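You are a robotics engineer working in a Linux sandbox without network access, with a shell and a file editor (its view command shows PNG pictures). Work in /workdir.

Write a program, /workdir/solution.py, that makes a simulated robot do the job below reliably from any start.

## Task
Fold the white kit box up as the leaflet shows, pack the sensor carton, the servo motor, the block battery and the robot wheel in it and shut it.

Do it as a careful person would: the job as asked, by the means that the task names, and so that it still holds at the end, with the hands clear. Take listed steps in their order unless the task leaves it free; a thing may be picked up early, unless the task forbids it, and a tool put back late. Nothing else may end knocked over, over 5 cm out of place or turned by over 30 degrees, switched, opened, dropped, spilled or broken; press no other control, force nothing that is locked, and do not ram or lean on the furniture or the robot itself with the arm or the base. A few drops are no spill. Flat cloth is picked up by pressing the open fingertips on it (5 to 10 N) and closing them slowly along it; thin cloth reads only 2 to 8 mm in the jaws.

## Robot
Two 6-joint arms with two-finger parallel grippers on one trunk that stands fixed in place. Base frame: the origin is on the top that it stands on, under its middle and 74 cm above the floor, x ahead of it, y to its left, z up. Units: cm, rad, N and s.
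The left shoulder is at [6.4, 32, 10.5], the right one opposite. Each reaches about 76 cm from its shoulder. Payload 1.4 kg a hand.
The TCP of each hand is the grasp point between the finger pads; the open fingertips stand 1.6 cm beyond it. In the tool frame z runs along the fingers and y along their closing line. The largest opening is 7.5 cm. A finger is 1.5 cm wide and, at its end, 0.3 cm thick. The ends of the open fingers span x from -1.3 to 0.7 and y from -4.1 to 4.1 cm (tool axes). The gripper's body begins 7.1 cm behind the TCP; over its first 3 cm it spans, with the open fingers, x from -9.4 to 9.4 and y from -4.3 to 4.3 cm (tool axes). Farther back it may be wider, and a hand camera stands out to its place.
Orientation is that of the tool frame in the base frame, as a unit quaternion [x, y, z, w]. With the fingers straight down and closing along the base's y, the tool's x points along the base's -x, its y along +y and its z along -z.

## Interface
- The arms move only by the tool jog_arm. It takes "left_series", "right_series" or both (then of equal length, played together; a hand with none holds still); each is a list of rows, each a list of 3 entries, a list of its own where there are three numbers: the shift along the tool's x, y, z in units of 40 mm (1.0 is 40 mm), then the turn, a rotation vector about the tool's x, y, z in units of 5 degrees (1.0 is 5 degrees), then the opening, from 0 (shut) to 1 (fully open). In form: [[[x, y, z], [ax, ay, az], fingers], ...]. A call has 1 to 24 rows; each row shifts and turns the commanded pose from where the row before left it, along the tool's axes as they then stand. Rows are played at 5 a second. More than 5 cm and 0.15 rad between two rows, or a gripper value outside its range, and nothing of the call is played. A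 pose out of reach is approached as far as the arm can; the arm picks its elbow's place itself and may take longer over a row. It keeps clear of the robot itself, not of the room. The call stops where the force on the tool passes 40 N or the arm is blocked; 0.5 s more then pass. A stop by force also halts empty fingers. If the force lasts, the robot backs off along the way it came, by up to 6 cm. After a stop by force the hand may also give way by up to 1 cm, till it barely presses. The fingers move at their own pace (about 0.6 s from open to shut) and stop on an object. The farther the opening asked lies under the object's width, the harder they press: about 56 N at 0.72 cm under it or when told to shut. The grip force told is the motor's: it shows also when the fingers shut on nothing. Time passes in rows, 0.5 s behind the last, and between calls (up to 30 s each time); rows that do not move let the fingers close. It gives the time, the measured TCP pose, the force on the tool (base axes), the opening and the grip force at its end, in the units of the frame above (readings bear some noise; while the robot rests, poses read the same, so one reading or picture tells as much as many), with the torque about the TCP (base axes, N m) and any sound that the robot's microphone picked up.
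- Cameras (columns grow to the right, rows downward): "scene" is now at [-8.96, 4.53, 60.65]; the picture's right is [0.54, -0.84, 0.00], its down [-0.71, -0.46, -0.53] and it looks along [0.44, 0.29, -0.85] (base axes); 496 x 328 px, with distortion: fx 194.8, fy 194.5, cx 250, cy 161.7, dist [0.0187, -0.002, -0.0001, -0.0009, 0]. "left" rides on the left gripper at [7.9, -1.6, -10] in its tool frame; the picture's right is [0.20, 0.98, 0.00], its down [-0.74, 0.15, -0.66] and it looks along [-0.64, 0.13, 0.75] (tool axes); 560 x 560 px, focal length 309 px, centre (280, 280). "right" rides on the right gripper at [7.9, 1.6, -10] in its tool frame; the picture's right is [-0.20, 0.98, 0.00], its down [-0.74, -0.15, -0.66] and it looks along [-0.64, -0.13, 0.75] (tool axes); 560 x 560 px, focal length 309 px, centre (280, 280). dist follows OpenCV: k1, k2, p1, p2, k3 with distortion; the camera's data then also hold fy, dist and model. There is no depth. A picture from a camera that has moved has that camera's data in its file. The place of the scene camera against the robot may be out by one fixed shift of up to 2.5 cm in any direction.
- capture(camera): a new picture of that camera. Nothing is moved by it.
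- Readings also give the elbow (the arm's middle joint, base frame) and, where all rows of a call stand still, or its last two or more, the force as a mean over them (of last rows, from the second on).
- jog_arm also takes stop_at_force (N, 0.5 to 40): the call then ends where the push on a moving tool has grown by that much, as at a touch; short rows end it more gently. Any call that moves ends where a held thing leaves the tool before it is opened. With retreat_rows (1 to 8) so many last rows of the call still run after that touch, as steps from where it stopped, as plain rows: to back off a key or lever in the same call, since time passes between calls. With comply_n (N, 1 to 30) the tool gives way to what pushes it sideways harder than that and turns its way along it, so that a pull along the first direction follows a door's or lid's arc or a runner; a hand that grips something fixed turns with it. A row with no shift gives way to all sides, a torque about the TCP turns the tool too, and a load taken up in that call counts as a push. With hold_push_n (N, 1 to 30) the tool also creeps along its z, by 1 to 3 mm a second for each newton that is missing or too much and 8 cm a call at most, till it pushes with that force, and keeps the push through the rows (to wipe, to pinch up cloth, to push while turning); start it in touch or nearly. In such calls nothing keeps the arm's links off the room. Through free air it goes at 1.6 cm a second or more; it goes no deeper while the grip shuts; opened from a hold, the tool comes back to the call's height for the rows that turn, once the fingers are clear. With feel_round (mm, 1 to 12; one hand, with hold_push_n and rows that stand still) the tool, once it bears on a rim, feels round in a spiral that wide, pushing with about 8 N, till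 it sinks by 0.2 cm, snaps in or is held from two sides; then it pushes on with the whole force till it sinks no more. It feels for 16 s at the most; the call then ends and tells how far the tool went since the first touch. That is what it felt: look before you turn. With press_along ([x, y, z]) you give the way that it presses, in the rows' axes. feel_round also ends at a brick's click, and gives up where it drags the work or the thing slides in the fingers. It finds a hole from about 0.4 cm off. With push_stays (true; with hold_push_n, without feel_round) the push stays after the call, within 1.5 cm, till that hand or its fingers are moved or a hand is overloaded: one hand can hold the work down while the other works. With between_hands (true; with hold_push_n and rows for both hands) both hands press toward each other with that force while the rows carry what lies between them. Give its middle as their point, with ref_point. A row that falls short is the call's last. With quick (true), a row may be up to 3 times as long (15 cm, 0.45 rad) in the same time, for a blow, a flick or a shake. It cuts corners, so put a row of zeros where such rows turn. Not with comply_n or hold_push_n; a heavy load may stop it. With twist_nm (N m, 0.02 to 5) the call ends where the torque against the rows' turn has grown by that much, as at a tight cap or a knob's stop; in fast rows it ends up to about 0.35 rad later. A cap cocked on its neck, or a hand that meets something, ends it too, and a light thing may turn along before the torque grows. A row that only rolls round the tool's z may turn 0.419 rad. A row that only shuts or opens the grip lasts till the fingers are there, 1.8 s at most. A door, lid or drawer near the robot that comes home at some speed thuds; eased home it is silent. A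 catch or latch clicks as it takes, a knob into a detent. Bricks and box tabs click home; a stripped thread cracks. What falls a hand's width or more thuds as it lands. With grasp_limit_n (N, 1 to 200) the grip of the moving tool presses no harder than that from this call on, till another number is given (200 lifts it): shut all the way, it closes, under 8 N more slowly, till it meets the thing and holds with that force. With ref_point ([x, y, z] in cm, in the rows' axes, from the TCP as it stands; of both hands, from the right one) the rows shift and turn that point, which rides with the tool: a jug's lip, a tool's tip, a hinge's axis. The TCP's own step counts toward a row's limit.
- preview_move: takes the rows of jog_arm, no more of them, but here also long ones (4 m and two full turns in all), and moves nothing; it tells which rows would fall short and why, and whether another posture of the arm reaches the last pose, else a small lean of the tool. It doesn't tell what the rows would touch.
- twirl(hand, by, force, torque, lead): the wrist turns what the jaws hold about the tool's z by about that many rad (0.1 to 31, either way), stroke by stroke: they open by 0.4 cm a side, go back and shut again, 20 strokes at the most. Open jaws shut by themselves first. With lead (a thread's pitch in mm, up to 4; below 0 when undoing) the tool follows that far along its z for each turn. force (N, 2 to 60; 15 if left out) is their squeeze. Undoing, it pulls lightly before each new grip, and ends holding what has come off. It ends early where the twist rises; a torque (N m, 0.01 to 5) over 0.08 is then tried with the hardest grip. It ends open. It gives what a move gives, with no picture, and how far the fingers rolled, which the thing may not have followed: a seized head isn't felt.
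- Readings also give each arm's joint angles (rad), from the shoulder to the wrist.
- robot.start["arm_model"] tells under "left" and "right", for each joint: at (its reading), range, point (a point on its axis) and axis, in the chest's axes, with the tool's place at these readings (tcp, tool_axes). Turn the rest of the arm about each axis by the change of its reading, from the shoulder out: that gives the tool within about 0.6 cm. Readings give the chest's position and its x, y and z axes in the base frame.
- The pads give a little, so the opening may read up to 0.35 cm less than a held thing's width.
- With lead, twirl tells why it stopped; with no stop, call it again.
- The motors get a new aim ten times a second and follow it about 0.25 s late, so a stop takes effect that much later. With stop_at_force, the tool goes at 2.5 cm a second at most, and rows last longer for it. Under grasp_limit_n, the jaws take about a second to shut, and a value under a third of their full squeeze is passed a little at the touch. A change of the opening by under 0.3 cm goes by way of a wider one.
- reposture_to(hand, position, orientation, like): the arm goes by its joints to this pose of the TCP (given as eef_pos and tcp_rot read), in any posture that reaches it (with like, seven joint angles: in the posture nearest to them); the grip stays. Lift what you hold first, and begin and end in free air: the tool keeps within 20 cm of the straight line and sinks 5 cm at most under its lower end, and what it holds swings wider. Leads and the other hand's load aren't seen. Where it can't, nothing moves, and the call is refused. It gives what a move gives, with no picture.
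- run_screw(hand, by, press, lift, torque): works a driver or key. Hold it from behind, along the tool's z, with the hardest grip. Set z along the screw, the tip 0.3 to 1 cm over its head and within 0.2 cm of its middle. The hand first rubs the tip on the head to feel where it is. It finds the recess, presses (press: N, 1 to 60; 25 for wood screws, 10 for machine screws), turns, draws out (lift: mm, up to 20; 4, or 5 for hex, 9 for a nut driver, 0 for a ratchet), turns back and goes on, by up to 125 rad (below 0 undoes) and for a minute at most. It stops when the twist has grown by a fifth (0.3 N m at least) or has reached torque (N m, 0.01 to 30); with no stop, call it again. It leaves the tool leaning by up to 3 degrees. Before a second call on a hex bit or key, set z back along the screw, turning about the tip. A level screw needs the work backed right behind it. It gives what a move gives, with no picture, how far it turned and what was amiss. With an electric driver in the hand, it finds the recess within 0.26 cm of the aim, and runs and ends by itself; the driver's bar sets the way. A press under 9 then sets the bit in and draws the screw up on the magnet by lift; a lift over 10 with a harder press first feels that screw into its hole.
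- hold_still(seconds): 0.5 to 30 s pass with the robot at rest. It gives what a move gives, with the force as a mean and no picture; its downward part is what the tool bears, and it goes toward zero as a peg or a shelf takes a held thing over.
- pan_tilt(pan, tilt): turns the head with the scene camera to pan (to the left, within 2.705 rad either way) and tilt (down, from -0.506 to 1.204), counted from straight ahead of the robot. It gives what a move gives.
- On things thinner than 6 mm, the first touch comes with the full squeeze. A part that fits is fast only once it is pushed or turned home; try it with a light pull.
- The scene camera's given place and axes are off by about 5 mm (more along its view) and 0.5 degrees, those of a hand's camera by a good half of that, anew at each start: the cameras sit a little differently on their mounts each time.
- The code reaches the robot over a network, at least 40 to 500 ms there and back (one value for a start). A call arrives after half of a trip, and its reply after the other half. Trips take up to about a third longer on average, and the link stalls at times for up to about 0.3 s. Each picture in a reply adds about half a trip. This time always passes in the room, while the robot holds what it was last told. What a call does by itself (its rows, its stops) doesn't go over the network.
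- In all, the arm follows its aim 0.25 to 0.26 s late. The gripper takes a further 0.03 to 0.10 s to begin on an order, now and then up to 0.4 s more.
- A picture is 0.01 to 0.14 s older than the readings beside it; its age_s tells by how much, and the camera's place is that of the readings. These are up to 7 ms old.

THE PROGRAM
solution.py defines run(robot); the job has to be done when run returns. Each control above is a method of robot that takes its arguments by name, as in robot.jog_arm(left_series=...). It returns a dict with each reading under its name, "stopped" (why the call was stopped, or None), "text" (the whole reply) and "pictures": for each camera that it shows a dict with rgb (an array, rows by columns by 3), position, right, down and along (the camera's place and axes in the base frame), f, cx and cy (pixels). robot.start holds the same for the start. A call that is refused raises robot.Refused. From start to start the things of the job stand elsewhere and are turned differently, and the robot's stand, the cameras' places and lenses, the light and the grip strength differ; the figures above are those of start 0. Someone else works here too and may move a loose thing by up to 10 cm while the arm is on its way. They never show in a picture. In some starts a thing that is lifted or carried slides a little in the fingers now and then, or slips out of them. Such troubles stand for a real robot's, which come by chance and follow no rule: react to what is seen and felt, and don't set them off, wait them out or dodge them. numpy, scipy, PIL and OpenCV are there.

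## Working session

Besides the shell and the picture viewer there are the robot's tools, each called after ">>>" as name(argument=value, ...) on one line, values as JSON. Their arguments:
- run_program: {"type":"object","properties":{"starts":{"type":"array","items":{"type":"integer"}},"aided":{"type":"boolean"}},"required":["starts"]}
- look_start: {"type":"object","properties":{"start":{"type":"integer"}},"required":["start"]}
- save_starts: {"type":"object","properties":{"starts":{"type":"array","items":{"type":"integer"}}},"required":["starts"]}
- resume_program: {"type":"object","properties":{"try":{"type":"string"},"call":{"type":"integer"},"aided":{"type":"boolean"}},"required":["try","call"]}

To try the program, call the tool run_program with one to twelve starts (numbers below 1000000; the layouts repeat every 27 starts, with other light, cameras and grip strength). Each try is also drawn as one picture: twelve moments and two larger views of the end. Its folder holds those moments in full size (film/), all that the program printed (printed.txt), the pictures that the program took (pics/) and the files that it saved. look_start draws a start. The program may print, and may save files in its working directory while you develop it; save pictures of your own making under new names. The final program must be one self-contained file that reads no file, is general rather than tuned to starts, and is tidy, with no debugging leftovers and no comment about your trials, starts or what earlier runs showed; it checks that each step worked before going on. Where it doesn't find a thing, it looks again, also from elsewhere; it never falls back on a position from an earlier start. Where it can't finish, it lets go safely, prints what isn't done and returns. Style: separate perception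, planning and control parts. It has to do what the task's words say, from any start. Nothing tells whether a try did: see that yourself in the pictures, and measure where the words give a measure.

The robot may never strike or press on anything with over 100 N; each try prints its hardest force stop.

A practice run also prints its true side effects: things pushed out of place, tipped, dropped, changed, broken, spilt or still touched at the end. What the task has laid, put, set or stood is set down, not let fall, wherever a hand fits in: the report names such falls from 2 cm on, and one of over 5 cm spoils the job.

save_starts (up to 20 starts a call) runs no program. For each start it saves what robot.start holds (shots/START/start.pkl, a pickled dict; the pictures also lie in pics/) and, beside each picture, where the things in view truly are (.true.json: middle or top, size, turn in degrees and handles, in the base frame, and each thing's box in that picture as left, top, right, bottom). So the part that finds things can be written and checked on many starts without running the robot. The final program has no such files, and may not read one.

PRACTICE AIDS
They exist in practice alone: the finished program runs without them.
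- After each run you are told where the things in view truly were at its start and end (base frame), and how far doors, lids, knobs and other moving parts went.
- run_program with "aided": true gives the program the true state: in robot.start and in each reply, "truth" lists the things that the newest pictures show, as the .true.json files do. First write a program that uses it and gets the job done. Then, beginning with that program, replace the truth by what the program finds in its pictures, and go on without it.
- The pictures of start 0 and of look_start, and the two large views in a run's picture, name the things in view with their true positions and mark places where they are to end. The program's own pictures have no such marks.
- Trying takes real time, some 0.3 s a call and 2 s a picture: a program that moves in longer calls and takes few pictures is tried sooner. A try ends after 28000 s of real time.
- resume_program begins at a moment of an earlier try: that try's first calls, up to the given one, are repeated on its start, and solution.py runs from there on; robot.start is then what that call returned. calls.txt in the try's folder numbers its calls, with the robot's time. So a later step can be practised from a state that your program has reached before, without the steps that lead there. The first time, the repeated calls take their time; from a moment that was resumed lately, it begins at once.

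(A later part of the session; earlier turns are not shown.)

View /workdir/view/a.png

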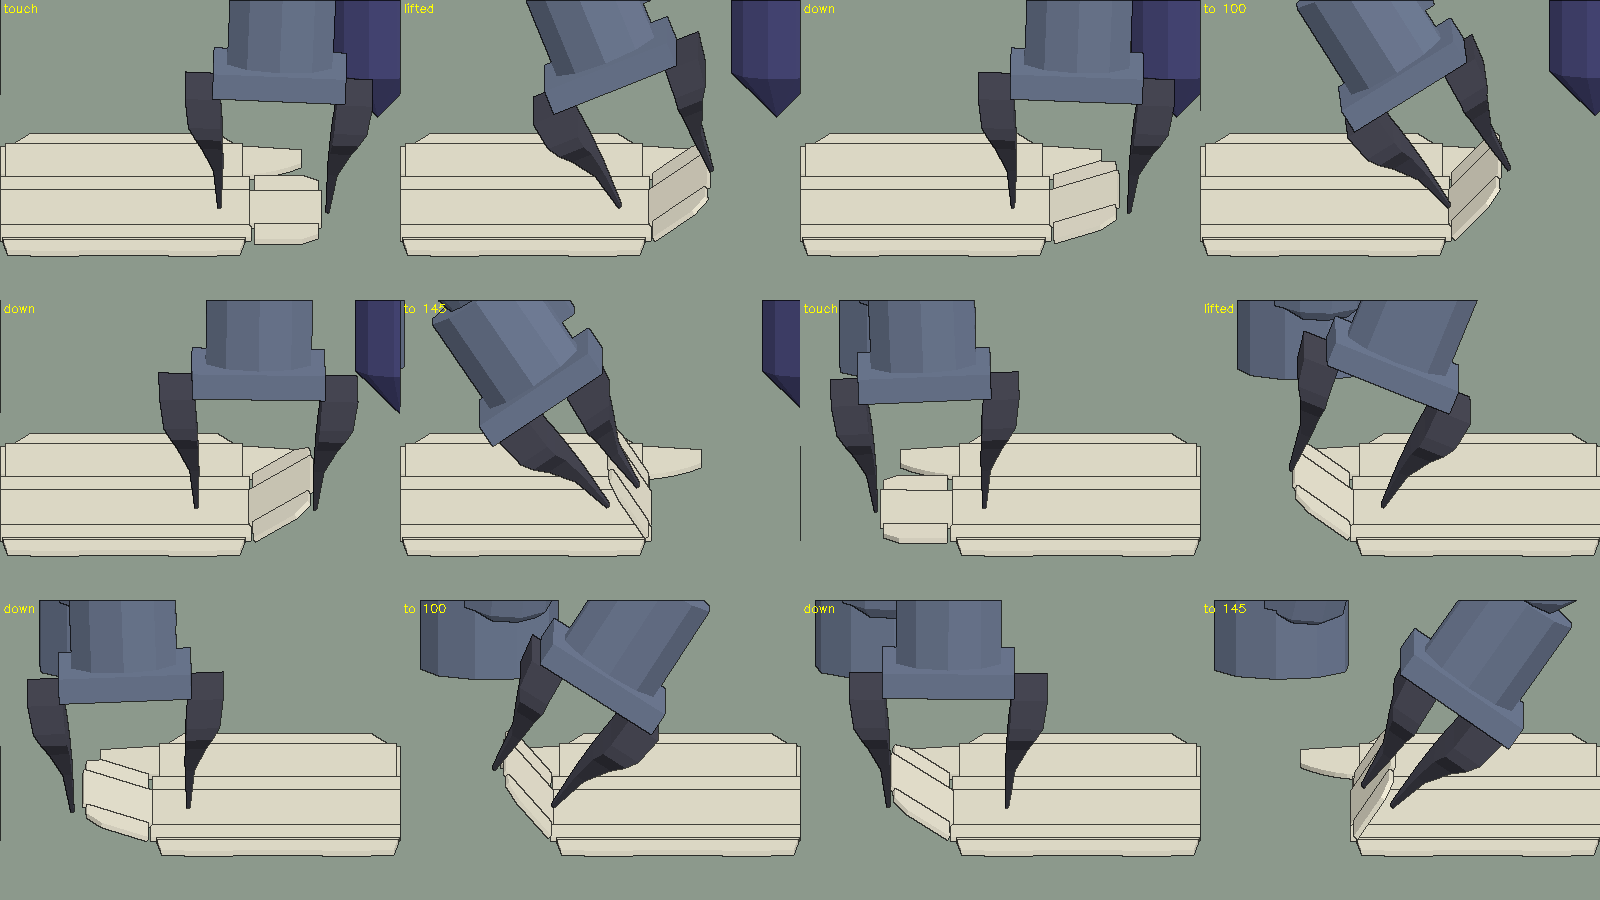

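```bash
cd /workdir; cat > src/c_shapes.py <<'E'


# ------------------------------------------------------------------------------------------------------
# The hands' paths for each fold, in the box frame. A path is a list of legs, each a list of stops: the
# first leg leads from a hover to just short of the card, the last one away from it.
# ------------------------------------------------------------------------------------------------------

CREASE = 0.012  # N cm that a crease resists with, for each cm of its length and each degree of bending


def level(degrees):
    return np.array([np.cos(np.radians(degrees)), np.sin(np.radians(degrees)), 0])


def hanging(blades, lean=(0, 0, 0)):
    """Tool axes with the fingers down and their blades toward `blades`; the wrist then leans by `lean` degrees."""
    return from_rotvec(np.radians(np.cross(Z, lean))) @ frame(-Z, np.cross(Z, -np.asarray(blades, float)))


def leans(along, across, out):
    """Leans of the wrist along the direction `out` and across it."""
    return [a * out + b * np.cross(Z, out) for a in along for b in across]


def tip_toward(axes, direction, opening=0.0, finger=0):
    """The point of a fingertip's rim, or of both shut tips, that leads in this direction."""
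    half = np.array([0.6, 0.25 if finger == 0 else 0.12, 0])
    rim = half * (direction @ axes)
    return fingertip(finger, opening + 0.24) + half * rim / np.hypot(np.linalg.norm(rim), 0.05)


def push_on(name, angles, rim, inward, bite, axes, force=0.0, gap=0.0, opening=0.0, finger=0):
    """A finger on the outside of a panel, `bite` past the place `rim` on its edge (as the blank lies flat)."""
    R, t = fold(angles)[name]
    outside = -R[:, 2]
    depth = axes[:, 2] if axes[:, 2] @ outside > 0 else R @ inward
    place = R @ [*rim, 0] + t + bite * depth
    away = unit(outside - axes[:, 2] * max(axes[:, 2] @ outside, 0))
    place = place + gap * away
    place[2] = max(place[2], 0.1)
    return Stop(place, axes, opening, tip_toward(axes, -away, opening, finger), -force * away)


def from_above(stop, height):
    return stop.but(place=stop.place * [1, 1, 0] + max(height, stop.place[2] + 1.5) * Z, force=np.zeros(3))


class Pinch:
    """One finger pins the card short of a crease while the other lifts the edge beyond it by friction."""

    def __init__(self, crease, out, length, inset, finger, sway=0):
        self.anchor, self.out, self.finger = np.array([*crease, CARD]) - inset * out, out, finger
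        self.length, self.inset, self.sway = length, inset, turn(out, np.radians(sway))

    def edge(self, angle):
        a = np.radians(angle)
        return np.array([self.inset + self.length * np.cos(a), self.length * np.sin(a)]) + CARD / 2 * np.array([np.sin(a), -1 - np.cos(a)])

    def stop(self, tilt, opening, press=0.0, share=0.0, asked=None):
        axes = self.sway @ frame(self.out * np.sin(tilt) - Z * np.cos(tilt), self.out * self.finger)
        between_tips = self.finger * opening * share * Y
        return Stop(self.anchor + axes @ between_tips, axes, opening if asked is None else asked,
                    fingertip(-self.finger, opening) + between_tips, -press * Z)

    def path(self, start, end):
        flat = np.arctan2(-CARD, self.edge(start)[0])
        bite = self.edge(start) @ [-np.sin(flat), np.cos(flat)]
        edges = [self.edge(angle) for angle in np.linspace(start, end, 6)]
        tilts = [np.arctan2(e[1], e[0]) - np.arcsin(bite / np.linalg.norm(e)) for e in edges]
        spans = [e @ [np.cos(tilt), np.sin(tilt)] for e, tilt in zip(edges, tilts)]
        wide, touch, tight = min(spans[0] + 0.5, FULL_OPENING), spans[0] - 0.15, spans[-1] - 0.5
        ready, seated = self.stop(flat, wide), flat - 0.012
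        free = self.stop(tilts[-1] / 2, FULL_OPENING)
        return [[ready.shifted(6 * Z), ready.shifted(0.6 * Z)],
                through([ready.shifted(0.6 * Z), ready, self.stop(seated, wide, 12, 0.45)]),
                [self.stop(seated, spans[0] + 0.1, 12, 0.45, touch)] * 3,
                [self.stop(seated, spans[0], 20, 0.15, asked) for asked in (touch, tight, tight)] +
                [self.stop(tilt, span, 20, 0, tight) for tilt, span in zip(tilts[1:], spans[1:])],
                [self.stop(tilts[-1], spans[-1] + 0.6, press) for press in (15, 10, 5)] + [free.shifted(0.3 * Z), free.shifted(6 * Z)]]


def side_path(angles, s, blades, lean, end=145):
    """Takes a side that is off the table up and well past upright, so that it springs back to upright."""
    name, axes = ('side', s), hanging(blades, lean)

    def at(angle, **how):
        return push_on(name, {**angles, name: angle}, (0, s * 12.84), -s * Y, 1.2, axes, **how)

    start = angles[name]
    arc = [at(a, force=2 + CREASE * 12.7 * a / 5) for a in np.linspace(start, end, int((end - start) / 9) + 2)]
    back = [at(a, force=CREASE * 12.7 * (a - 80) / 2.5) for a in np.linspace(end, 80, 6)[1:]]
    ready, clear = at(start, gap=0.9), at(70, gap=0.8)
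    return [[from_above(ready, 7), ready], arc, back + [clear, from_above(clear, 7)]]


def ear_path(angles, name, blades, lean, end=168):
    """Sweeps an ear round against its side, so that it springs back square to it."""
    ahead, s = (1 if name[0] == 'front ear' else -1), name[1]

    def at(angle, **how):
        trailing = np.clip(blades, angle - 180, angle)
        axes = hanging(level(trailing) * [ahead, -s, 0], lean)
        return push_on(name, {**angles, name: angle}, (ahead * 9.7, s * 12.64), -s * Y, 1.6, axes, **how)

    start = angles[name]
    arc = [at(a, force=CREASE * 4.2 * a / 3.4) for a in np.linspace(start, end, int((end - start) / 10) + 2)]
    ready, clear = at(start, gap=1.0), at(75, gap=0.6)
    return [[from_above(ready, 7), ready], arc, [at(a) for a in np.linspace(end, 90, 6)[1:]] + [clear, from_above(clear, 7)]]
E
cat > src/c_zplanner.py <<'E'


class Planner:
    """Chooses the hand and the way to do a fold, and where the other hand holds the box down meanwhile."""

    ENOUGH = 1.5
    HOLD_SPOTS = {'bottom': itertools.product((-4, 0, 4), (-5, 0, 5)),
                  'front wall': itertools.product((9,), (-6, -3, 0, 3, 6)),
                  'inner wall': itertools.product((14,), (-6, 0, 6)),
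                  'back wall': itertools.product((-9,), (-6, -3, 0, 3, 6)),
                  'lid': itertools.product((-13.5, -17.5, -21.5), (-6, 0, 6))}
    HOLD_SPOTS = {name: np.array([(u, v, CARD) for u, v in spots]) for name, spots in HOLD_SPOTS.items()}
    HOLD_LEANS = [0 * X] + [size * level(way) for size in (15, 30, 42) for way in range(0, 360, 30)]

    def __init__(self, estimate, room):
        self.estimate, self.room = estimate, room
        self.hold_axes = np.array([hanging(level(yaw), lean) for lean in self.HOLD_LEANS for yaw in range(0, 360, 45)])

    def judge(self, hand, tcp, axes, opening, force, states, skip):
        """For tool poses in the box frame: how safely the arm takes them, and the balls that it then fills."""
        heading = self.estimate.heading
        q, margin = inverse(hand, self.estimate.origin + tcp @ heading.T, heading @ axes)
        points, joint_axes, p, _ = arm_chain(hand, q)
        torques = np.stack([(np.cross(a, p - c) * (force @ heading.T)).sum(-1) for c, a in zip(points, joint_axes)], -1)
        aim = q + torques / 100 / JOINT_STIFFNESS
        safety = 10 * np.minimum(margin, np.minimum(aim - JOINT_MIN, JOINT_MAX - aim).min(-1))
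        centres, radii = arm_balls(hand, q, opening)
        ok = safety > 0
        gaps = [safety[ok], self.room.fixed_clearance(hand, centres[ok], radii, BLADE_BALLS)]
        gaps += [self.room.box_clearance(centres[ok][:, skip:], radii[skip:], angles) + 0.8 for angles in states]
        safety[ok] = np.min(gaps, 0)
        return safety, centres, radii

    def ways(self, shape, options, states, hands=HANDS):
        """The options with which a hand can follow shape(*option), best first: worth, hand, option, balls."""
        paths = [[stop for leg in shape(*option) for stop in leg[:-1:3] + leg[-1:]] for _, option in options]
        stops, ends = [stop for path in paths for stop in path], np.cumsum([len(path) for path in paths])
        poses = [np.array([getattr(stop, key) for stop in stops]) for key in ('tcp', 'axes', 'opening', 'force')]
        found = []
        for hand in hands:
            safety, centres, radii = self.judge(hand, *poses, states, BLADE_BALLS)
            for (cost, option), a, b in zip(options, np.r_[0, ends], ends):
                if safety[a:b].min() > 0.3:
                    found.append((min(safety[a:b].min(), self.ENOUGH) - cost, hand, option, (centres[a:b], radii)))
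        return sorted(found, key=lambda way: -way[0])

    def holds(self, hand, panels, states, near):
        """All ways for a hand to press on these flat panels: worth, stops and balls."""
        spots = np.vstack([self.HOLD_SPOTS[name] for name in panels])
        spots = spots[self.room.on_table(self.estimate.origin + spots @ self.estimate.heading.T, 1.5)]
        turned = [name for name in PANELS if any(abs(fold(angles)[name][0][2, 2] - 1) > 0.01 for angles in states)]
        places, axes = np.repeat(spots, len(self.hold_axes), 0), np.tile(self.hold_axes, (len(spots), 1, 1))
        safety, centres, radii = self.judge(hand, places - axes @ fingertip(0, 0), axes, np.zeros(len(axes)),
                                            np.tile(-HOLD_FORCE * Z, (len(axes), 1)), states[:1], BLADE_BALLS)
        ok = np.flatnonzero(safety > 0.3)
        gaps = [self.room.box_clearance(centres[ok], radii, angles, turned) for angles in states]
        safety = np.min([safety[ok], centres[ok, TIP_BALLS:BLADE_BALLS, 2].min(1) - 0.7] + gaps, 0)
        cost = 0.8 * (1 + axes[ok, 2, 2]) + 0.015 * np.linalg.norm(places[ok] - near, axis=1)
        ok, worth = ok[safety > 0.3], (np.minimum(safety, self.ENOUGH) - cost)[safety > 0.3]
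        return worth, places[ok], axes[ok], (centres[ok], radii)

    def with_holder(self, ways, panels, states, near, holding):
        """The best of these ways together with a place for the other hand; `holding` tells where hands press now."""
        best, holds = (-np.inf, None), {}
        for rank, (worth, hand, option, (centres, radii)) in enumerate(ways):
            holder = OTHER[hand]
            if holder not in holds:
                holds[holder] = self.holds(holder, panels, states, near)
            value, places, axes, (held, _) = holds[holder]
            if not len(value) or worth + self.ENOUGH + 0.5 < best[0] or sum(way[1] == hand for way in ways[:rank]) > 25:
                continue
            if holder in holding:
                value = value + 0.5 * (np.abs(places - holding[holder].place).sum(1) + np.abs(axes - holding[holder].axes).sum((1, 2)) < 1e-6)
            swept = centres[::2, TIP_BALLS:-4].reshape(-1, 3), np.tile(radii[TIP_BALLS:-4], len(centres[::2]))
            gap = self.room.mutual_clearance((held[:, BLADE_BALLS:-4], radii[BLADE_BALLS:-4]), swept) - 1.0
            value = np.where(gap > 0, value + np.minimum(gap - self.ENOUGH, 0), -np.inf)
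            i = value.argmax()
            if worth + value[i] > best[0]:
                best = worth + value[i], (hand, option, Stop(places[i], axes[i], 0.0, force=-HOLD_FORCE * Z))
        return best


HOLD_FORCE = 16
E
python3 - <<'E'
import re
s=open('/workdir/src/c_plan.py').read()
s=s.replace("""        self.estimate, self.solids = estimate, {}
""","""        self.estimate, self.solids, self.table = estimate, {}, None

    def on_table(self, points, margin):
        return np.ones(len(points), bool) if self.table is None else self.table(points, margin)
""")
s=s.replace("""        local = (centres - self.estimate.origin) @ self.estimate.heading
        return (panel_distance(local, fold(angles), names) - radii).min(-1)
""","""        local = (centres - self.estimate.origin) @ self.estimate.heading
        placed = fold(angles)
        top = max((PANELS[name].outline @ placed[name][0][2, :2]).max() + placed[name][1][2] for name in PANELS) + CARD
        gaps = local[..., 2] - top - radii
        near = gaps < 3
        gaps[near] = panel_distance(local[near], placed, names) - np.broadcast_to(radii, near.shape)[near]
        return gaps.min(-1)
""")
open('/workdir/src/c_plan.py','w').write(s)
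s=open('/workdir/src/b_track.py').read()
s=s.replace("""    def sees(self, pixels):""","""    def hide_balls(self, centres, radii):
        local = (centres - self.position) @ self.axes
        for pixel, (x, y, z), radius in zip(self.pixels(local), local, radii):
            if z > 1 and np.hypot(x, y) < 1.6 * z + radius:
                size = (radius + 0.7) * self.focal[0] * np.sqrt(x * x + y * y + z * z) / z ** 2
                cv2.circle(self.hidden, tuple(int(c) for c in pixel), int(size), 1, -1)

    def sees(self, pixels):""")
open('/workdir/src/b_track.py','w').write(s)
E
cat > src/e_job.py <<'E'


# ======================================================================================================
# The job
# ======================================================================================================

class Failed(Exception):
    pass


CAMERA_PLACE = {hand: np.array([7.9, -1.6 * s, -10]) for hand, s in SIDE.items()}
CAMERA_AXES = {hand: Rotation.from_matrix(np.array([[0.2 * s, 0.98, 0], [-0.74, 0.15 * s, -0.66], [-0.64, 0.13 * s, 0.75]]).T).as_matrix()
               for hand, s in SIDE.items()}
PARKED = np.array([-0.1, -0.1, 1.6, 1.2, 1.57, 0])


class Job:
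    def __init__(self, robot):
        self.robot, self.estimate = robot, Estimate()
        self.arms, self.room = Arms(robot, self.estimate), Room(self.estimate)
        self.planner = Planner(self.estimate, self.room)
        self.holding = {}

    @property
    def angles(self):
        return self.estimate.angles

    def note(self, tag, hand=None):
        pass

    # --- looking ---

    def balls(self, hand):
        return arm_balls(hand, self.arms.joints(hand), self.arms.width(hand))

    def look(self, hand):
        view, q = View(self.robot.capture(camera=hand)['pictures'][hand]), self.arms.joints(hand)
        self.estimate.correct(view, hand, q)
        hide_own_hand(view, *self.arms.pose(hand), self.arms.width(hand))
        view.hide_balls(*self.balls(OTHER[hand]))
        self.view = view
        return self.estimate.fit_box(view, hand, q)

    # --- moving ---

    def on_box(self, stops):
        return [stop.seen_from(self.estimate.origin, self.estimate.heading) for stop in stops]

    def here(self, hand):
        p, R = self.estimate.true_pose(hand, self.arms.goal[hand])
        heading = self.estimate.heading
        return Stop((p - self.estimate.origin) @ heading, heading.T @ R, self.arms.opening[hand], np.zeros(3))

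    def follow(self, hand, stops, grip_limit=None):
        self.arms.follow({hand: self.on_box(stops)}, grip_limit)

    def glide(self, hand, stops, step=1.5):
        self.follow(hand, through([self.here(hand)] + stops, step))

    def go_to(self, hand, q, opening):
        self.let_go(hand)
        for _ in range(2):
            way = self.room.route(hand, self.arms.goal[hand], q, max(opening, self.arms.width(hand)), self.balls(OTHER[hand]))
            if way is not None:
                return self.arms.travel(hand, way, opening)
            if OTHER[hand] in self.holding or q is PARKED:
                break
            self.park(OTHER[hand])
        raise Blocked(f'no free way for the {hand} arm')

    def fly(self, hand, stop):
        stop, = self.on_box([stop])
        self.go_to(hand, self.estimate.joints_for(hand, stop.tcp, stop.axes), stop.opening)

    def park(self, hand):
        if np.abs(PARKED - self.arms.goal[hand]).max() > 0.01:
            self.go_to(hand, PARKED, self.arms.opening[hand])

    def hold(self, hand, stop):
        now = self.holding.get(hand)
        if now is None or not np.allclose(now.tcp, stop.tcp) or not np.allclose(now.axes, stop.axes):
            self.let_go(OTHER[hand])
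            self.park(OTHER[hand])
            self.fly(hand, from_above(stop, 6))
            self.glide(hand, [stop.but(force=np.zeros(3)).shifted(0.7 * Z), stop.but(force=np.zeros(3)), stop])
            self.holding[hand] = stop

    def let_go(self, hand):
        stop = self.holding.pop(hand, None)
        if stop is not None:
            self.follow(hand, through([stop, stop.but(force=np.zeros(3)), from_above(stop, 6)], 2))

    def begin(self, shape, options, states, hold_on=None, near=None):
        """Picks a hand and an option for a fold, sets the other hand, and brings the first one to the card."""
        ways = self.planner.ways(shape, options, states)
        if hold_on is None:
            if not ways:
                raise Failed('no hand reaches it')
            worth, hand, option = ways[0][:3]
            self.let_go(hand)
            self.park(OTHER[hand])
        else:
            worth, choice = self.planner.with_holder(ways, hold_on, states, near, self.holding)
            if choice is None:
                raise Failed('the two hands do not reach it together')
            hand, option, hold = choice
            self.hold(OTHER[hand], hold)
        self.choice = worth, hand, option
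        self.fly(hand, shape(*option)[0][0])
        self.look(hand)
        self.glide(hand, shape(*option)[0])
        self.arms.settle(hand)
        self.note('ready', hand)
        return hand, shape(*option)[1:]

    # --- folding ---

    def lift_edge(self, name, crease, out, length, inset):
        def shape(finger, sway):
            return Pinch(crease, out, length, inset, finger, sway).path(self.angles[name], 35)

        options = [(abs(sway) / 30, (finger, sway)) for finger in (1, -1) for sway in (0, -10, 10, -20, 20)]
        hand, (down, touch, lift, leave) = self.begin(shape, options, [self.angles])
        self.follow(hand, down)
        self.note('down', hand)
        self.follow(hand, touch, 10)
        self.note('touch', hand)
        self.follow(hand, lift)
        self.note('lifted', hand)
        self.follow(hand, leave, 200)
        self.estimate.box_may_have_moved(0.3, 0.01)
        self.estimate.expect(name, 12, 8)
        self.look(hand)
        self.note('left', hand)

    def sweep(self, name, shape, options, most, rest, hold_on):
        states = [{**self.angles, name: angle} for angle in np.linspace(self.angles[name], most, 4)]
        R, t = fold(self.angles)[name]
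        hand, (arc, leave) = self.begin(shape, options, states, hold_on, R @ [*PANELS[name].outline.mean(0), 0] + t)
        self.follow(hand, arc)
        self.note('bent', hand)
        self.follow(hand, leave)
        self.estimate.box_may_have_moved(0.2, 0.01)
        self.estimate.expect(name, rest, 12)
        self.look(hand)
        self.note('left', hand)

    def raise_side(self, s):
        options = [(abs(out - 25) / 40 + abs(across) / 80 + (blades % 180 > 0) / 10, (level(blades) * [1, s, 0], lean))
                   for blades in range(0, 181, 45) for out in (5, 15, 28) for across in (-30, -15, 0, 15, 30)
                   for lean in leans([out], [across], s * Y)]
        self.sweep(('side', s), lambda *option: side_path(self.angles, s, *option), options, 145, 78,
                   ('bottom', 'front wall', 'inner wall', 'back wall', 'lid'))

    def turn_ear(self, name):
        options = [(np.linalg.norm(lean) / 50 + abs(blades) / 400, (blades, lean))
                   for blades in range(-120, 121, 40) for lean in leans((-16, 0, 16), (-16, 0, 16), X)]
        self.sweep(name, lambda *option: ear_path(self.angles, name, *option), options, 168, 88,
                   ('bottom', 'front wall', 'inner wall', 'back wall', 'lid'))
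E
cat > dev/harness.py <<'E'


# ---------------------------------------------------------------- development harness
import pickle, time
np.set_printoptions(precision=2, suppress=True, linewidth=170)
RESUME = None
SHORT = {'bottom': 'b', 'front wall': 'FW', 'wall top': 'WT', 'inner wall': 'IW', 'back wall': 'BW', 'lid': 'LID', 'flap': 'FL'}
TRUE = {'front wall': 'front wall', 'wall top': 'wall top', 'inner wall': 'inner wall', 'back wall': 'back wall', 'lid': 'lid', 'flap': 'lid flap'}
for s_, n_ in ((1, 'right'), (-1, 'left')):
    for k_, t_, a_ in (('side', 'side', 'S'), ('front ear', 'front ear', 'fe'), ('back ear', 'back ear', 'be'), ('wing', 'lid wing', 'W')):
        TRUE[k_, s_] = n_ + ' ' + t_; SHORT[k_, s_] = a_ + '+-'[s_ < 0]

class Rec:
    def __init__(self, robot):
        self.r = robot; self.start = robot.start; self.Refused = robot.Refused; self.log = [('start', {}, dict(robot.start))]; self.states = {}
    def __getattr__(self, n):
        def f(**k):
            out = getattr(self.r, n)(**k); self.log.append((n, k, dict(out)))
            for key in out:
                if 'out of reach' in key or 'sound' in key: print('  !', key, out[key])
            return out
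        return f

class Dev(Job):
    CHEAT = True; VIEW = (20, 25, (0, 0, 3), 44); SHOW = ()
    def __init__(self, robot, sim=None):
        Job.__init__(self, robot); self.sim = sim; self.E = self.estimate; self.mem = {}; self.ims = []; self.shown = {}; self.seen = {}; self.choice = None
        if RESUME:
            st = pickle.loads(bytes.fromhex(RESUME)); vars(self.E).update(st['E']); vars(self.arms).update(st['arms']); self.mem = st['mem']
            self.holding = {h: Stop(**v) for h, v in st.get('holding', {}).items()}
        if 'solids' in self.mem: pass
        elif not sim or hasattr(sim, 'truth'):
            self.mem['solids'] = {}
            for n, t in (sim.truth if sim else self.things()).items():
                if n in ('kit tray', 'kit box leaflet'):
                    a, b = t['size'][:2]; R = turn(Z, np.radians(t['yaw'])); c = np.array([*t['centre'][:2], 0])
                    self.mem['solids'][n] = [c + R @ [i * a / 2, j * b / 2 * (1 if z == 0 or n == 'kit tray' else .1), z] for i in (1, -1) for j in (1, -1) for z in (0, 2.4 if n == 'kit tray' else 26.5)]
        self.room.solids = {n: Solid(c) for n, c in self.mem.get('solids', {}).items()}
        if RESUME: pass
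        elif sim: self.look('left')
        else:
            b = self.things()['white kit box']; self.E.place_box([*b['centre'][:2], np.radians(b['yaw'] - 90)], .5, .02)
    def mark(self, name):
        if self.sim: return
        self.robot.states[name] = (len(self.robot.log) - 1, pickle.dumps(dict(E={k: v for k, v in vars(self.E).items() if k != 'last_fit'}, mem=self.mem,
            holding={h: vars(s) for h, s in self.holding.items()}, arms={k: v for k, v in vars(self.arms).items() if k not in ('robot', 'estimate', 'reading')})))
    def things(self): return {t['name'].replace('white kit box ', ''): t for t in self.robot.log[-1][2].get('truth', [])}
    def true_angles(self):
        if self.sim: A = self.sim.angles(); return {k: A[v] for k, v in TRUE.items()}
        T = self.things(); self.seen.update({k: T[v]['now'] for k, v in TRUE.items() if v in T}); return self.seen
    def look(self, hand):
        if self.sim:
            o, B = self.sim.true_box(); self.E.place_box([*o[:2], np.arctan2(B[1, 0], B[0, 0])], .1, .01); self.E.angles.update(self.true_angles())
            self.E.angle_spread = {k: 0.7 for k in HINGES}; return True
        before = {k: v for k, v in vars(self.E).items() if k != 'last_fit'}; before = pickle.dumps(before)
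        ok = Job.look(self, hand); f = self.E.last_fit; T = self.true_angles()
        self.robot.states.setdefault('looks', []).append((len(self.robot.log) - 1, hand, before, dict(T)))
        off = ' '.join('%s%.0f~%.0f(%.0f)' % (SHORT[k], self.angles[k], self.E.angle_spread[k], a) for k, a in T.items() if abs(a - self.angles[k]) > 2.5)
        if off or not ok: print('  look', hand[0], ok, f and (int(f['matched'].sum()), len(f['matched'])), off)
        if self.CHEAT: self.E.angles.update(T)
        return ok
    def tip(self, hand, finger=0):
        p, R = self.arms.pose(hand); return (p + R @ fingertip(finger, self.arms.width(hand)) - self.E.origin) @ self.E.heading
    def note(self, tag, hand=None):
        out = '%-7s t%.0f ' % (tag, self.arms.reading['time'])
        if tag == 'ready' and self.choice:
            out += '[%.1f %s %s] ' % (self.choice[0], self.choice[1][0], ' '.join(str(np.round(o, 1)[:2] if np.ndim(o) else o) for o in self.choice[2]))
            for h, s in self.holding.items(): out += 'hold %s lean %.0f ' % (s.place[:2], np.degrees(np.arccos(-s.axes[2, 2])))
        elif hand:
            t = self.tip(hand); out += '%s F%s w%.2f ' % (t.round(1), (self.arms.push(hand, self.E.origin + self.E.heading @ t) @ self.E.heading).round(0), self.arms.width(hand))
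        A = dict(self.true_angles()); out += ' '.join('%s%.0f' % (SHORT[k] + '=', a) for k, a in A.items() if abs(a - self.shown.get(k, 0)) > 1.4)
        self.shown.update({k: a for k, a in A.items() if abs(a - self.shown.get(k, 0)) > 1.4})
        if self.sim:
            o, B = self.sim.true_box(); m = (o - self.E.origin) @ self.E.heading; a = np.degrees(to_rotvec(B @ self.E.heading.T))
            if np.abs(m).max() > .15 or np.abs(a).max() > 1: out += ' box %s %s' % (m.round(1), a.round(0))
            if self.sim.hits: out += ' HITS %s' % self.sim.hits; self.sim.hits = {}
            if tag in self.SHOW: self.ims.append(self.sim.render(*self.VIEW, label=tag))
        elif 'white kit box' in self.things():
            b = self.things()['white kit box']; b = (b['centre'], b['yaw'], b['tilt'])
            if b != self.shown.get('box'): out += ' box %s %s t%s' % b; self.shown['box'] = b
        print(out)
    def calibrate(self, hand, count=6):
        rng = np.random.default_rng(1); q = rng.uniform([-1.4, -.6, .9, -.3, .6, -1.9], [1.5, 1., 2.5, 1.45, 2.5, 1.9], (300000, 6)); p, R = forward(hand, q)
        eye = p + R @ CAMERA_PLACE[hand]; t = np.einsum('nij,ni->nj', R @ CAMERA_AXES[hand], self.E.origin - eye)
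        ok = (p[:, 2] > 6) & (p[:, 2] < 14) & (R[:, 2, 2] < -.6) & (p[:, 0] > 8) & (p[:, 0] < 38) & (t[:, 2] > 5) & (abs(t[:, 0] / t[:, 2]) < .3) & (abs(t[:, 1] / t[:, 2] + .4) < .2) & (np.linalg.norm(t, axis=1) < 32)
        q, eye = q[ok][:400], eye[ok][:400]; ok = self.room.clearance(hand, q, 7.5, self.balls(OTHER[hand])) > 3; q, eye = q[ok][:150], eye[ok][:150]; H = [self.E.observation(hand, a, b) for a, b in zip(q, eye)]; P = self.E.covariance; N = np.diag(self.E.PICTURE_SPREAD ** 2) * 2
        T = np.vstack([self.E.observation(hand, a, forward(hand, a)[0])[:3] for a in q]); T = T.T @ T; chosen = []
        for _ in range(count):
            after = [P - P @ h.T @ np.linalg.solve(h @ P @ h.T + N, h @ P) for h in H]; i = int(np.argmin([(T * a).sum() for a in after])); P = after[i]; chosen.append(q[i])
        greys = []
        for a in sorted(chosen, key=lambda a: a[5]):
            self.go_to(hand, a, 7.5); self.look(hand); greys.append(self.view.rgb.mean(2).astype(np.float32))
        v = View(self.robot.log[-1][2]['pictures'][hand]); e = camera_seat_error(np.percentile(greys, 70, axis=0).astype(np.float32), v, *self.arms.read_pose(hand)); print('seat', e)
        if e is not None: self.E.camera_seat[hand] = e

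def run(robot):
    rec = Rec(robot)
    try: main(Dev(rec))
    finally:
        pickle.dump(rec.log, open('log.pkl', 'wb')); pickle.dump(rec.states, open('states.pkl', 'wb'))
E
sed -i 's/\[a-d\]_/[a-e]_/' mk.sh mim/go.py tools/src.py
cat > exp/p2.py <<'E'
SIM=dict(box=(25.6,-11.7,101))
def main(d):
    d.SHOW=('bent',)
    for s in (1,-1):
        for i in range(3):
            if d.angles['side',s]<12: d.lift_edge(('side',s),(0,8.15*s),s*Y,4.69,2.25)
    d.mark('lifted')
    for s in (1,-1): d.raise_side(s)
    d.mark('sides')
    for k in ('front ear','back ear'):
        for s in (1,-1): d.turn_ear((k,s))
    d.mark('ears')
E
time python3 mim/go.py exp/p2.py
```

```text
--- {} None
ready   t6 [1.5 r 1 0] 
down    t7 [-0.   9.6  0.2] F[ -0.  -0. -13.] w7.43 
touch   t9 [-0.   9.8  0.2] F[  1.  -1. -12.] w6.83 
lifted  t11 [-0.   9.4  1.5] F[  1.   1. -16.] w6.20 S+=35 box [ 0.   0.2 -0. ] [-0. -0.  0.]
left    t13 [0.1 9.7 7.3] F[-0. -1.  0.] w7.50 S+=17
ready   t16 [1.5 r -1 0] 
down    t17 [-0.1 -9.7  0.2] F[ -0.   0. -16.] w7.43 
touch   t19 [-0.1 -9.8  0.2] F[ -0.   1. -16.] w6.83 
lifted  t21 [-0.1 -9.3  1.6] F[  0.  -2. -17.] w6.20 S-=35 box [ 0.  -0.2 -0. ] [ 0.  0. -0.]
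left    t23 [ 0.2 -9.4  7.1] F[-0.  0.  2.] w7.50 S-=17
ready   t35 [2.7 l [1. 0.] [ 0. 28.]] hold [0. 0.] lean 15 
bent    t39 [0.1 5.8 2.7] F[  2.  -7. -10.] w-0.12 S+=135 fe+=-9 be+=-6
left    t41 [ 0.1 10.2  7.6] F[-0.  0. -0.] w-0.12 S+=67 fe+=-5 be+=-3
ready   t55 [2.8 r [-1. -0.] [  0. -28.]] hold [-4.  0.] lean 0 
bent    t59 [-0.3 -5.9  2.6] F[  0.   9. -14.] w-0.12 S-=135 fe-=-9 be-=-6
left    t61 [  0.2 -10.6   7. ] F[-0. -1.  2.] w-0.12 S-=67 fe-=-5 be-=-3
ready   t81 [2.7 l -40 [0. 0.]] hold [14.  0.] lean 15 fe+=-2
bent    t86 [3.8 9.2 3.4] F[-2.  0. -1.] w-0.12 S+=51 fe+=162
left    t88 [8.8 7.5 6.9] F[-0.  0.  0.] w-0.12 S+=68 fe+=76Traceback (most recent call last):
  File "/tmp/mimsrc.py", line 1131, in sweep
    hand, (arc, leave) = self.begin(shape, options, states, hold_on, R @ [*PANELS[name].outline.mean(0), 0] + t)
                         ~~~~~~~~~~^^^^^^^^^^^^^^^^^^^^^^^^^^^^^^^^^^^^^^^^^^^^^^^^^^^^^^^^^^^^^^^^^^^^^^^^^^^^^
  File "/tmp/mimsrc.py", line 1097, in begin
    raise Failed('the two hands do not reach it together')
Failed: the two hands do not reach it together

real	0m55.365s
user	0m45.465s
sys	0m10.895s
```

```bash
cd /workdir; cat > exp/t.py <<'E'
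SIM=dict(box=(25.6,-11.7,101),angles={'right side':70,'left side':70,'right front ear':80})
def main(d):
    import cProfile,pstats
    name=('front ear',-1); options = [(np.linalg.norm(lean) / 50 + abs(blades) / 400, (blades, lean)) for blades in range(-120, 121, 40) for lean in leans((-16, 0, 16), (-16, 0, 16), X)]
    states = [{**d.angles, name: angle} for angle in np.linspace(d.angles[name], 168, 4)]
    p=cProfile.Profile(); p.enable()
    w=d.planner.ways(lambda *option: ear_path(d.angles, name, *option), options, states); print([(round(x[0],1),x[1],x[2][0]) for x in w][:9],len(w))
    r=d.planner.with_holder(w,('bottom', 'front wall', 'inner wall', 'back wall', 'lid'),states,np.array([9,-10,0]),{}); print(r)
    p.disable(); pstats.Stats(p).sort_stats('cumtime').print_stats(12)
E
python3 mim/go.py exp/t.py | cut -c1-170 | grep -v '^$'
```

```text
--- {} None
[] 0
(-inf, None)
         728386 function calls in 2.955 seconds
   Ordered by: cumulative time
   List reduced from 140 to 12 due to restriction <12>
   ncalls  tottime  percall  cumtime  percall filename:lineno(function)
        1    0.004    0.004    2.955    2.955 /tmp/mimsrc.py:829(ways)
       63    0.000    0.000    2.844    0.045 /tmp/mimsrc.py:1258(<lambda>)
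       63    0.013    0.000    2.843    0.045 /tmp/mimsrc.py:783(ear_path)
     1575    0.052    0.000    2.818    0.002 /tmp/mimsrc.py:787(at)
     1575    0.103    0.000    1.638    0.001 /tmp/mimsrc.py:719(push_on)
     1583    0.422    0.000    1.381    0.001 /tmp/mimsrc.py:178(fold)
     1575    0.052    0.000    1.038    0.001 /tmp/mimsrc.py:702(hanging)
    22202    0.554    0.000    0.931    0.000 /tmp/mimsrc.py:34(turn)
     1575    0.035    0.000    0.430    0.000 /tmp/mimsrc.py:48(frame)
```

```bash
cd /workdir; cat >> dev/harness.py <<'E'

def why(d, shape, options, states, top=3):
    out = []
    for cost, option in options:
        stops = [s for leg in shape(*option) for s in leg]; B = d.on_box(stops)
        for hand in HANDS:
            q, m = inverse(hand, np.array([s.tcp for s in B]), np.array([s.axes for s in B])); c, r = arm_balls(hand, q, np.array([s.opening for s in B])); k = BLADE_BALLS
            g = [m * 10, d.room.fixed_clearance(hand, c, r, k), np.min([d.room.box_clearance(c[:, k:], r[k:], a) + .8 for a in states], 0)]
            i = g[0].argmin(); out.append((min(x.min() for x in g), hand, [np.round(o, 1) for o in option], [(round(float(x.min()), 1), int(x.argmin())) for x in g], len(stops), q[i]))
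    for o in sorted(out, key=lambda o: -o[0])[:top]: print(*o)
E
cat > exp/t.py <<'E'
SIM=dict(box=(25.6,-11.7,101),angles={'right side':70,'left side':70,'right front ear':80})
def main(d):
    name=('front ear',-1); options = [(np.linalg.norm(lean) / 50 + abs(blades) / 400, (blades, lean)) for blades in range(-120, 121, 40) for lean in leans((-16, 0, 16), (-16, 0, 16), X)]
    states = [{**d.angles, name: angle} for angle in np.linspace(d.angles[name], 168, 4)]
    why(d,lambda *option: ear_path(d.angles, name, *option), options, states)
E
python3 mim/go.py exp/t.py | cut -c1-170 | grep -v '^$'
```

```text
--- {} None
-0.2711839746931144 left [np.int64(0), array([-16.,  16.,   0.])] [(-0.3, 0), (5.5, 2), (2.1, 1)] 27 [ 1.15  1.19  0.24  1.37  1.78 -1.83]
-0.2711839746931144 left [np.int64(40), array([-16.,  16.,   0.])] [(-0.3, 0), (5.5, 2), (2.1, 1)] 27 [ 1.15  1.19  0.24  1.37  1.78 -1.83]
-1.4907460045014975 left [np.int64(80), array([-16.,  16.,   0.])] [(-1.5, 26), (5.5, 2), (2.1, 1)] 27 [ 1.12  1.16  0.24  1.4   1.76 -0.56]
```

```bash
cd /workdir; python3 - <<'E'
s=open('/workdir/src/a_geometry.py').read()
i=s.index('def fold(angles)')
s=s[:i]+'''@functools.lru_cache(maxsize=4096)
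def bent(name, angle):
    panel = PANELS[name]
    R = turn(panel.axis, np.radians(angle))
    return R, panel.pivot - R @ panel.pivot


def placement(name, angles):
    """The rotation and the shift that take a panel from the flat blank to its place in the box frame."""
    if name == 'bottom':
        return np.eye(3), np.zeros(3)
    (R, t), (S, u) = placement(PANELS[name].parent, angles), bent(name, float(angles.get(name, 0)))
    return R @ S, t + R @ u


def fold(angles):
    return {name: placement(name, angles) for name in PANELS}
'''
s=s.replace('import itertools','import functools\nimport itertools').replace("np.column_stack([np.cross(y, z), y, z])","np.array([skew(y) @ z, y, z]).T")
open('/workdir/src/a_geometry.py','w').write(s)
s=open('/workdir/src/c_shapes.py').read()
s=s.replace("from_rotvec(np.radians(np.cross(Z, lean))) @ frame(-Z, np.cross(Z, -np.asarray(blades, float)))","from_rotvec(np.radians(skew(Z) @ lean)) @ frame(-Z, skew(Z) @ blades)").replace("fold(angles)[name]","placement(name, angles)")
open('/workdir/src/c_shapes.py','w').write(s)
E
sed -i 's/fold(angles)\[name\]/placement(name, angles)/; s/fold(self.angles)\[name\]/placement(name, self.angles)/' src/c_zplanner.py src/e_job.py
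export OMP_NUM_THREADS=1 OPENBLAS_NUM_THREADS=1; time python3 mim/go.py exp/p2.py | tail -18
```

```text
touch   t19 [-0.1 -9.8  0.2] F[ -0.   1. -16.] w6.83 
lifted  t21 [-0.1 -9.3  1.6] F[  0.  -2. -17.] w6.20 S-=35 box [ 0.  -0.2 -0. ] [ 0.  0. -0.]
left    t23 [ 0.2 -9.4  7.1] F[-0.  0.  2.] w7.50 S-=17
ready   t33 [2.7 l [1. 0.] [ 0. 28.]] hold [0. 0.] lean 15 
bent    t37 [-0.1  5.7  2.8] F[ -0.  -8. -11.] w-0.12 S+=135 fe+=-8 be+=-5
left    t39 [ 0.2 10.2  7.5] F[-0.  1.  1.] w-0.12 S+=67 fe+=-4 be+=-3
ready   t57 [2.8 r [ 1. -0.] [  0. -28.]] hold [-4.  0.] lean 0 
bent    t60 [-0.3 -5.9  2.6] F[  0.   9. -14.] w-0.12 S-=135 fe-=-9 be-=-6
left    t62 [  0.2 -10.6   7. ] F[-0. -1.  2.] w-0.12 S-=67 fe-=-5 be-=-3
ready   t78 [2.7 l -40 [0. 0.]] hold [14. -6.] lean 0 
bent    t83 [4.2 8.8 3.2] F[-3.  1. -3.] w-0.12 S+=55 fe+=159
left    t86 [8.9 7.5 7.5] F[-0.  0.  1.] w-0.12 S+=67 fe+=75
ready   t103 [2.8 r 0 [0. 0.]] hold [0. 0.] lean 15 
bent    t108 [ 4.7 -8.7  3.5] F[-2. -1. -3.] w-0.12 S-=55 fe-=153
left    t110 [ 8.8 -7.3  7.2] F[-0.  0.  2.] w-0.12 S-=68 fe-=72
ready   t128 [2.5 l 0 [16.  0.]] hold [-9. -3.] lean 15 
bent    t132 [-4.5  9.5  3.3] F[ 3.  0. -2.] w-0.12 S+=47 be+=162
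left    t134 [-9.4  6.9  7.6] F[0. 0. 1.] w-0.12 S+=68 be+=79Traceback (most recent call last):
  File "/tmp/mimsrc.py", line 1140, in sweep
    hand, (arc, leave) = self.begin(shape, options, states, hold_on, R @ [*PANELS[name].outline.mean(0), 0] + t)
                         ~~~~~~~~~~^^^^^^^^^^^^^^^^^^^^^^^^^^^^^^^^^^^^^^^^^^^^^^^^^^^^^^^^^^^^^^^^^^^^^^^^^^^^^
  File "/tmp/mimsrc.py", line 1106, in begin
    raise Failed('the two hands do not reach it together')
Failed: the two hands do not reach it together

real	1m24.332s
user	0m59.068s
sys	0m20.972s
```

```bash
cd /workdir; python3 - <<'E'
s=open('/workdir/src/c_shapes.py').read()
i=s.index('def tip_toward'); j=s.index('def from_above')
s=s[:i]+'''def flank(axes, direction, opening, finger):
    """The line along a finger, or along both shut fingers, that leads in this direction.

    Gives its end at the tip, in the tool frame, and its slope toward the tip, in the box frame.
    """
    points = []
    for z, back, thick in FINGER_SECTIONS[:2]:
        half = np.array([(FINGER_FRONT - back) / 2, thick / (1 + abs(finger)), 0])
        rim = half * (direction @ axes)
        middle = np.array([FINGER_FRONT - half[0], finger * (opening + thick) / 2, z])
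        points.append(middle + half * rim / np.hypot(np.linalg.norm(rim), 0.1 * half[0]))
    slope = points[0] - points[1]
    return points[0], axes @ slope / slope[2]


def push_on(name, angles, rim, inward, bite, axes, force=0.0, gap=0.0, opening=0.0, finger=0):
    """A finger on the outside of a panel, `bite` past the place `rim` on its edge (as the blank lies flat)."""
    R, t = placement(name, angles)
    outside = -R[:, 2]
    point, slope = flank(axes, -outside, opening, finger)
    off_face = max(slope @ outside, 0)
    away = unit(outside - slope * off_face / (slope @ slope))
    depth = slope if off_face > 0 else R @ inward + R @ np.cross(inward, Z) * (slope @ R @ np.cross(inward, Z))
    place = R @ [*rim, 0] + t + bite * depth + gap * away
    place[2] = max(place[2], 0.1)
    return Stop(place, axes, opening, point, -force * away)


'''+s[j:]
s=s.replace("""    ahead, s = (1 if name[0] == 'front ear' else -1), name[1]

    def at(angle, **how):
        trailing = np.clip(blades, angle - 180, angle)
        axes = hanging(level(trailing) * [ahead, -s, 0], lean)
""","""    ahead, s = (1 if name[0] == 'front ear' else -1), name[1]
    axes = hanging(level(blades) * [ahead, -s, 0], lean)

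    def at(angle, **how):
""").replace("(ahead * 9.7, s * 12.64), -s * Y, 1.6","(ahead * 9.7, s * 12.64), -s * Y, 1.4")
open('/workdir/src/c_shapes.py','w').write(s)
s=open('/workdir/src/e_job.py').read()
s=s.replace("abs(blades) / 400, (blades, lean))","abs(blades) / 200, (blades, lean))").replace("range(-120, 121, 40)","range(-30, 181, 30)")
open('/workdir/src/e_job.py','w').write(s)
E
sed -i '2i import os; os.environ["OMP_NUM_THREADS"]=os.environ["OPENBLAS_NUM_THREADS"]="1"' mim/go.py;  time python3 mim/go.py exp/p2.py | tail -18
```

```text
ready   t33 [2.7 l [1. 0.] [ 0. 28.]] hold [0. 0.] lean 15 
bent    t37 [-0.8  5.8  2.8] F[ -0.  -8. -11.] w-0.12 S+=135 fe+=-8 be+=-5
left    t39 [-0.5 10.2  7.5] F[-0.  1.  1.] w-0.12 S+=67 fe+=-5 be+=-3
ready   t57 [2.8 r [ 1. -0.] [  0. -28.]] hold [-4.  0.] lean 0 
bent    t60 [-0.9 -5.9  2.6] F[  0.  10. -14.] w-0.12 S-=135 fe-=-9 be-=-6
left    t62 [ -0.4 -10.5   7. ] F[-0. -1.  2.] w-0.12 S-=67 fe-=-5 be-=-3
ready   t78 [2.6 l -30 [0. 0.]] hold [ 9. -3.] lean 15 
bent    t82 [2.8 8.7 3.4] F[-3.  0. -2.] w-0.12 S+=53 fe+=162
left    t84 [8.8 7.4 7.2] F[-0.  0.  1.] w-0.12 S+=67 fe+=77
ready   t101 [2.8 r 0 [0. 0.]] hold [4. 0.] lean 15 
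bent    t105 [ 4.9 -8.8  3.7] F[-2. -1. -3.] w-0.12 S-=55 fe-=151
left    t107 [ 8.7 -7.3  7.2] F[-0.  0.  2.] w-0.12 S-=68 fe-=70
ready   t125 [2.6 l 30 [0. 0.]] hold [ 0. -5.] lean 0 
bent    t130 [-5.   9.5  3.4] F[ 4.  0. -3.] w-0.12 S+=46 be+=155
left    t132 [-8.7  6.7  7.4] F[0. 0. 1.] w-0.12 S+=68 be+=75
ready   t149 [2.2 r 90 [0. 0.]] hold [-21.5   6. ] lean 15 
bent    t154 [-6.3 -9.4  3.5] F[ 5. -2. -7.] w-0.12 S-=49 be-=110
left    t156 [-8.3 -8.2  7. ] F[-0. -0.  2.] w-0.12 S-=68 be-=55
real	1m41.726s
user	1m11.913s
sys	0m21.178s
```

```bash
cd /workdir; ./mk.sh exp/p2.py; python3 tools/resume.py 015 cal
```

```text
try 015_start6 call 26
```

>>> resume_program(try="015_start6", call=26, aided=true)

```text
start 6: the program crashed; ended at 204 s after 83 calls; force stops 0; side effects: kit box is still touched; picture: runs/016_start6/film.png
truly, at the start (base frame, cm): white kit box middle [25.6, -11.7, 0.2], turned 101.0 degrees; sensor carton middle [29.9, 18.9, 1.3], turned -109.0 degrees; white kit box inside top [25.5, -11.7, 0.3], turned 101.0 degrees; servo motor middle [21.8, 22.3, 1.4], turned -118.0 degrees; block battery middle [25.2, 30.4, 1.3], turned -107.0 degrees; robot wheel middle [33.1, 27.1, 1.3], turned -113.0 degrees; white kit box left front ear middle [36.8, -20.2, 0.2], turned to -0.0 degrees (shut 90.0, open 0.0); kit tray middle [27.5, 24.6, 0.6], turned -113.0 degrees; white kit box left side middle [27.7, -22.0, 0.2], turned to -0.0 degrees (shut 90.0, open 0.0); white kit box front wall middle [34.5, -9.9, 0.2], turned to -0.0 degrees (shut 90.0, open 0.0); white kit box wall top middle [37.1, -9.4, 0.2], turned to -0.0 degrees (shut 90.0, open 0.0); white kit box inner wall middle [39.7, -8.9, 0.2], turned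 to 0.0 degrees (shut 90.0, open 0.0); white kit box left back ear middle [18.9, -23.8, 0.2], turned to 0.0 degrees (shut 90.0, open 0.0); white kit box back wall middle [16.8, -13.5, 0.2], turned to -0.0 degrees (shut 90.0, open 0.0); white kit box right front ear middle [32.6, 0.4, 0.2], turned to -0.0 degrees (shut 90.0, open 0.0); white kit box left lid wing middle [10.1, -24.5, 0.2], turned to 0.0 degrees (shut 90.0, open 0.0)
truly, at the end (base frame, cm): white kit box middle [25.7, -12.0, 0.2], turned 101.0 degrees; sensor carton middle [29.9, 18.9, 1.3], turned -109.0 degrees; white kit box inside top [25.5, -12.0, 0.3], turned 101.0 degrees; block battery middle [25.2, 30.4, 1.3], turned -107.0 degrees; robot wheel middle [33.1, 27.1, 1.3], turned -113.0 degrees; white kit box back wall middle [16.9, -13.7, 0.2], turned to 0.1 degrees (shut 90.0, open 0.0); white kit box left side middle [27.8, -22.3, 0.2], turned to 0.1 degrees (shut 90.0, open 0.0); white kit box right side middle [23.9, -3.2, 2.4], turned to 69.9 degrees (shut 90.0, open 0.0); white kit box left back ear middle [19.0, -24.0, 0.2], turned to 0.2 degrees (shut 90.0, open 0.0); white kit box right back ear middle [15.1, -4.9, 2.3], turned to -0.8 degrees (shut 90.0, open 0.0); white kit box left front ear middle [36.8, -20.4, 0.2], turned to 0.1 degrees (shut 90.0, open 0.0); white kit box front wall middle [34.6, -10.2, 0.2], turned to 0.0 degrees (shut 90.0, open 0.0); white kit box lid middle [8.5, -15.4, 0.2], turned to -0.1 degrees (shut 90.0, open 0.0); white kit box wall top middle [37.2, -9.7, 0.2], turned to -0.0 degrees (shut 90.0, open 0.0); white kit box right front ear middle [33.0, -1.3, 2.4], turned to -0.7 degrees (shut 90.0, open 0.0); white kit box right lid wing middle [6.4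, -6.2, 0.2], turned to 0.0 degrees (shut 90.0, open 0.0)
truly, parts that move: white kit box left front ear turns from 90 (shut) to 0 (open) degrees: -0 at the start, -0 to 0.1 on the way, 0.1 at the end; white kit box left side turns from 90 (shut) to 0 (open) degrees: -0 at the start, -0 to 0.6 on the way, 0.1 at the end; white kit box front wall turns from 90 (shut) to 0 (open) degrees: -0 at the start, -0 to -0 on the way, 0 at the end; white kit box wall top turns from 90 (shut) to 0 (open) degrees: -0 at the start, -0 to -0 on the way, -0 at the end; white kit box inner wall turns from 90 (shut) to 0 (open) degrees: 0 at the start, 0 to 0 on the way, -0 at the end; white kit box left back ear turns from 90 (shut) to 0 (open) degrees: 0 at the start, 0 to 0.2 on the way, 0.2 at the end; white kit box back wall turns from 90 (shut) to 0 (open) degrees: -0 at the start, -0 to 0.1 on the way, 0.1 at the end; white kit box right front ear turns from 90 (shut) to 0 (open) degrees: -0 at the start, -5.6 to -0 on the way, -0.7 at the end
 -9.9  0.1] F[ -0.   2. -15.] w6.79  box [25.7, -11.8, 0.2] 101.0 t0
lifted  t137 [ 0.2 -9.3  1.4] F[  0.  -2. -16.] w6.01  box [25.8, -11.9, 0.2] 101.0 t0
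left    t139 [-0.2 -9.7  7. ] F[0. 1. 3.] w7.52  box [25.7, -11.8, 0.2] 101.0 t0
ready   t142 [1.5 r -1 0] 
down    t144 [-0.  -9.8  0.2] F[ -0.   1. -15.] w7.46 
touch   t145 [-0.1 -9.9  0.1] F[ -0.   2. -15.] w6.86 
lifted  t149 [-0.1 -9.5  1.4] F[  0.  -1. -17.] w6.13  box [25.8, -12.1, 0.2] 101.0 t0
left    t151 [-0.1 -9.4  6.7] F[0. 1. 5.] w7.48  box [25.7, -12.0, 0.2] 101.0 t0
ready   t171 [2.7 l [1. 0.] [ 0. 28.]] hold [0. 0.] lean 15 
bent    t175 [-0.4  5.4  2.6] F[-1. -6. -8.] w0.00 S+=138 fe+=-6 be+=-6 box [25.7, -12.0, 0.1] 101.0 t0
left    t177 [-1.  10.8  6.5] F[1. 4. 6.] w0.00 S+=70 fe+=-1 be+=-1 box [25.7, -12.0, 0.2] 101.0 t0
ready   t201 [2.8 r [ 1. -0.] [  0. -28.]] hold [-4.  0.] lean 0 
  ! right hand out of reach, approached as far as the arm can row 13 (row 13: the arm would meet the other arm; short by 0.3 cm and 0.0 rad)
Traceback (most recent call last):
  File "solution.py", line 1266, in run
    try: main(Dev(rec))
         ~~~~^^^^^^^^^^
  File "solution.py", line 1286, in main
    for s in (1,-1): d.raise_side(s)
                     ~~~~~~~~~~~~^^^
  File "solution.py", line 1161, in raise_side
    self.sweep(('side', s), lambda *option: side_path(self.angles, s, *option), options, 145, 78,
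    ~~~~~~~~~~^^^^^^^^^^^^^^^^^^^^^^^^^^^^^^^^^^^^^^^^^^^^^^^^^^^^^^^^^^^^^^^^^^^^^^^^^^^^^^^^^^^
  File "solution.py", line 1149, in sweep
    self.follow(hand, arc)
    ~~~~~~~~~~~^^^^^^^^^^^
  File "solution.py", line 1064, in follow
    self.arms.follow({hand: self.on_box(stops)}, grip_limit)
    ~~~~~~~~~~~~~~~~^^^^^^^^^^^^^^^^^^^^^^^^^^^^^^^^^^^^^^^^
  File "solution.py", line 948, in follow
    self.play({hand: self.aims_for(hand, stops) for hand, stops in paths.items()}, grip_limit)
    ~~~~~~~~~^^^^^^^^^^^^^^^^^^^^^^^^^^^^^^^^^^^^^^^^^^^^^^^^^^^^^^^^^^^^^^^^^^^^^^^^^^^^^^^^^
  File "solution.py", line 998, in play
    raise Blocked(trouble)
<run_path>.Blocked: right hand out of reach, approached as far as the arm can
```

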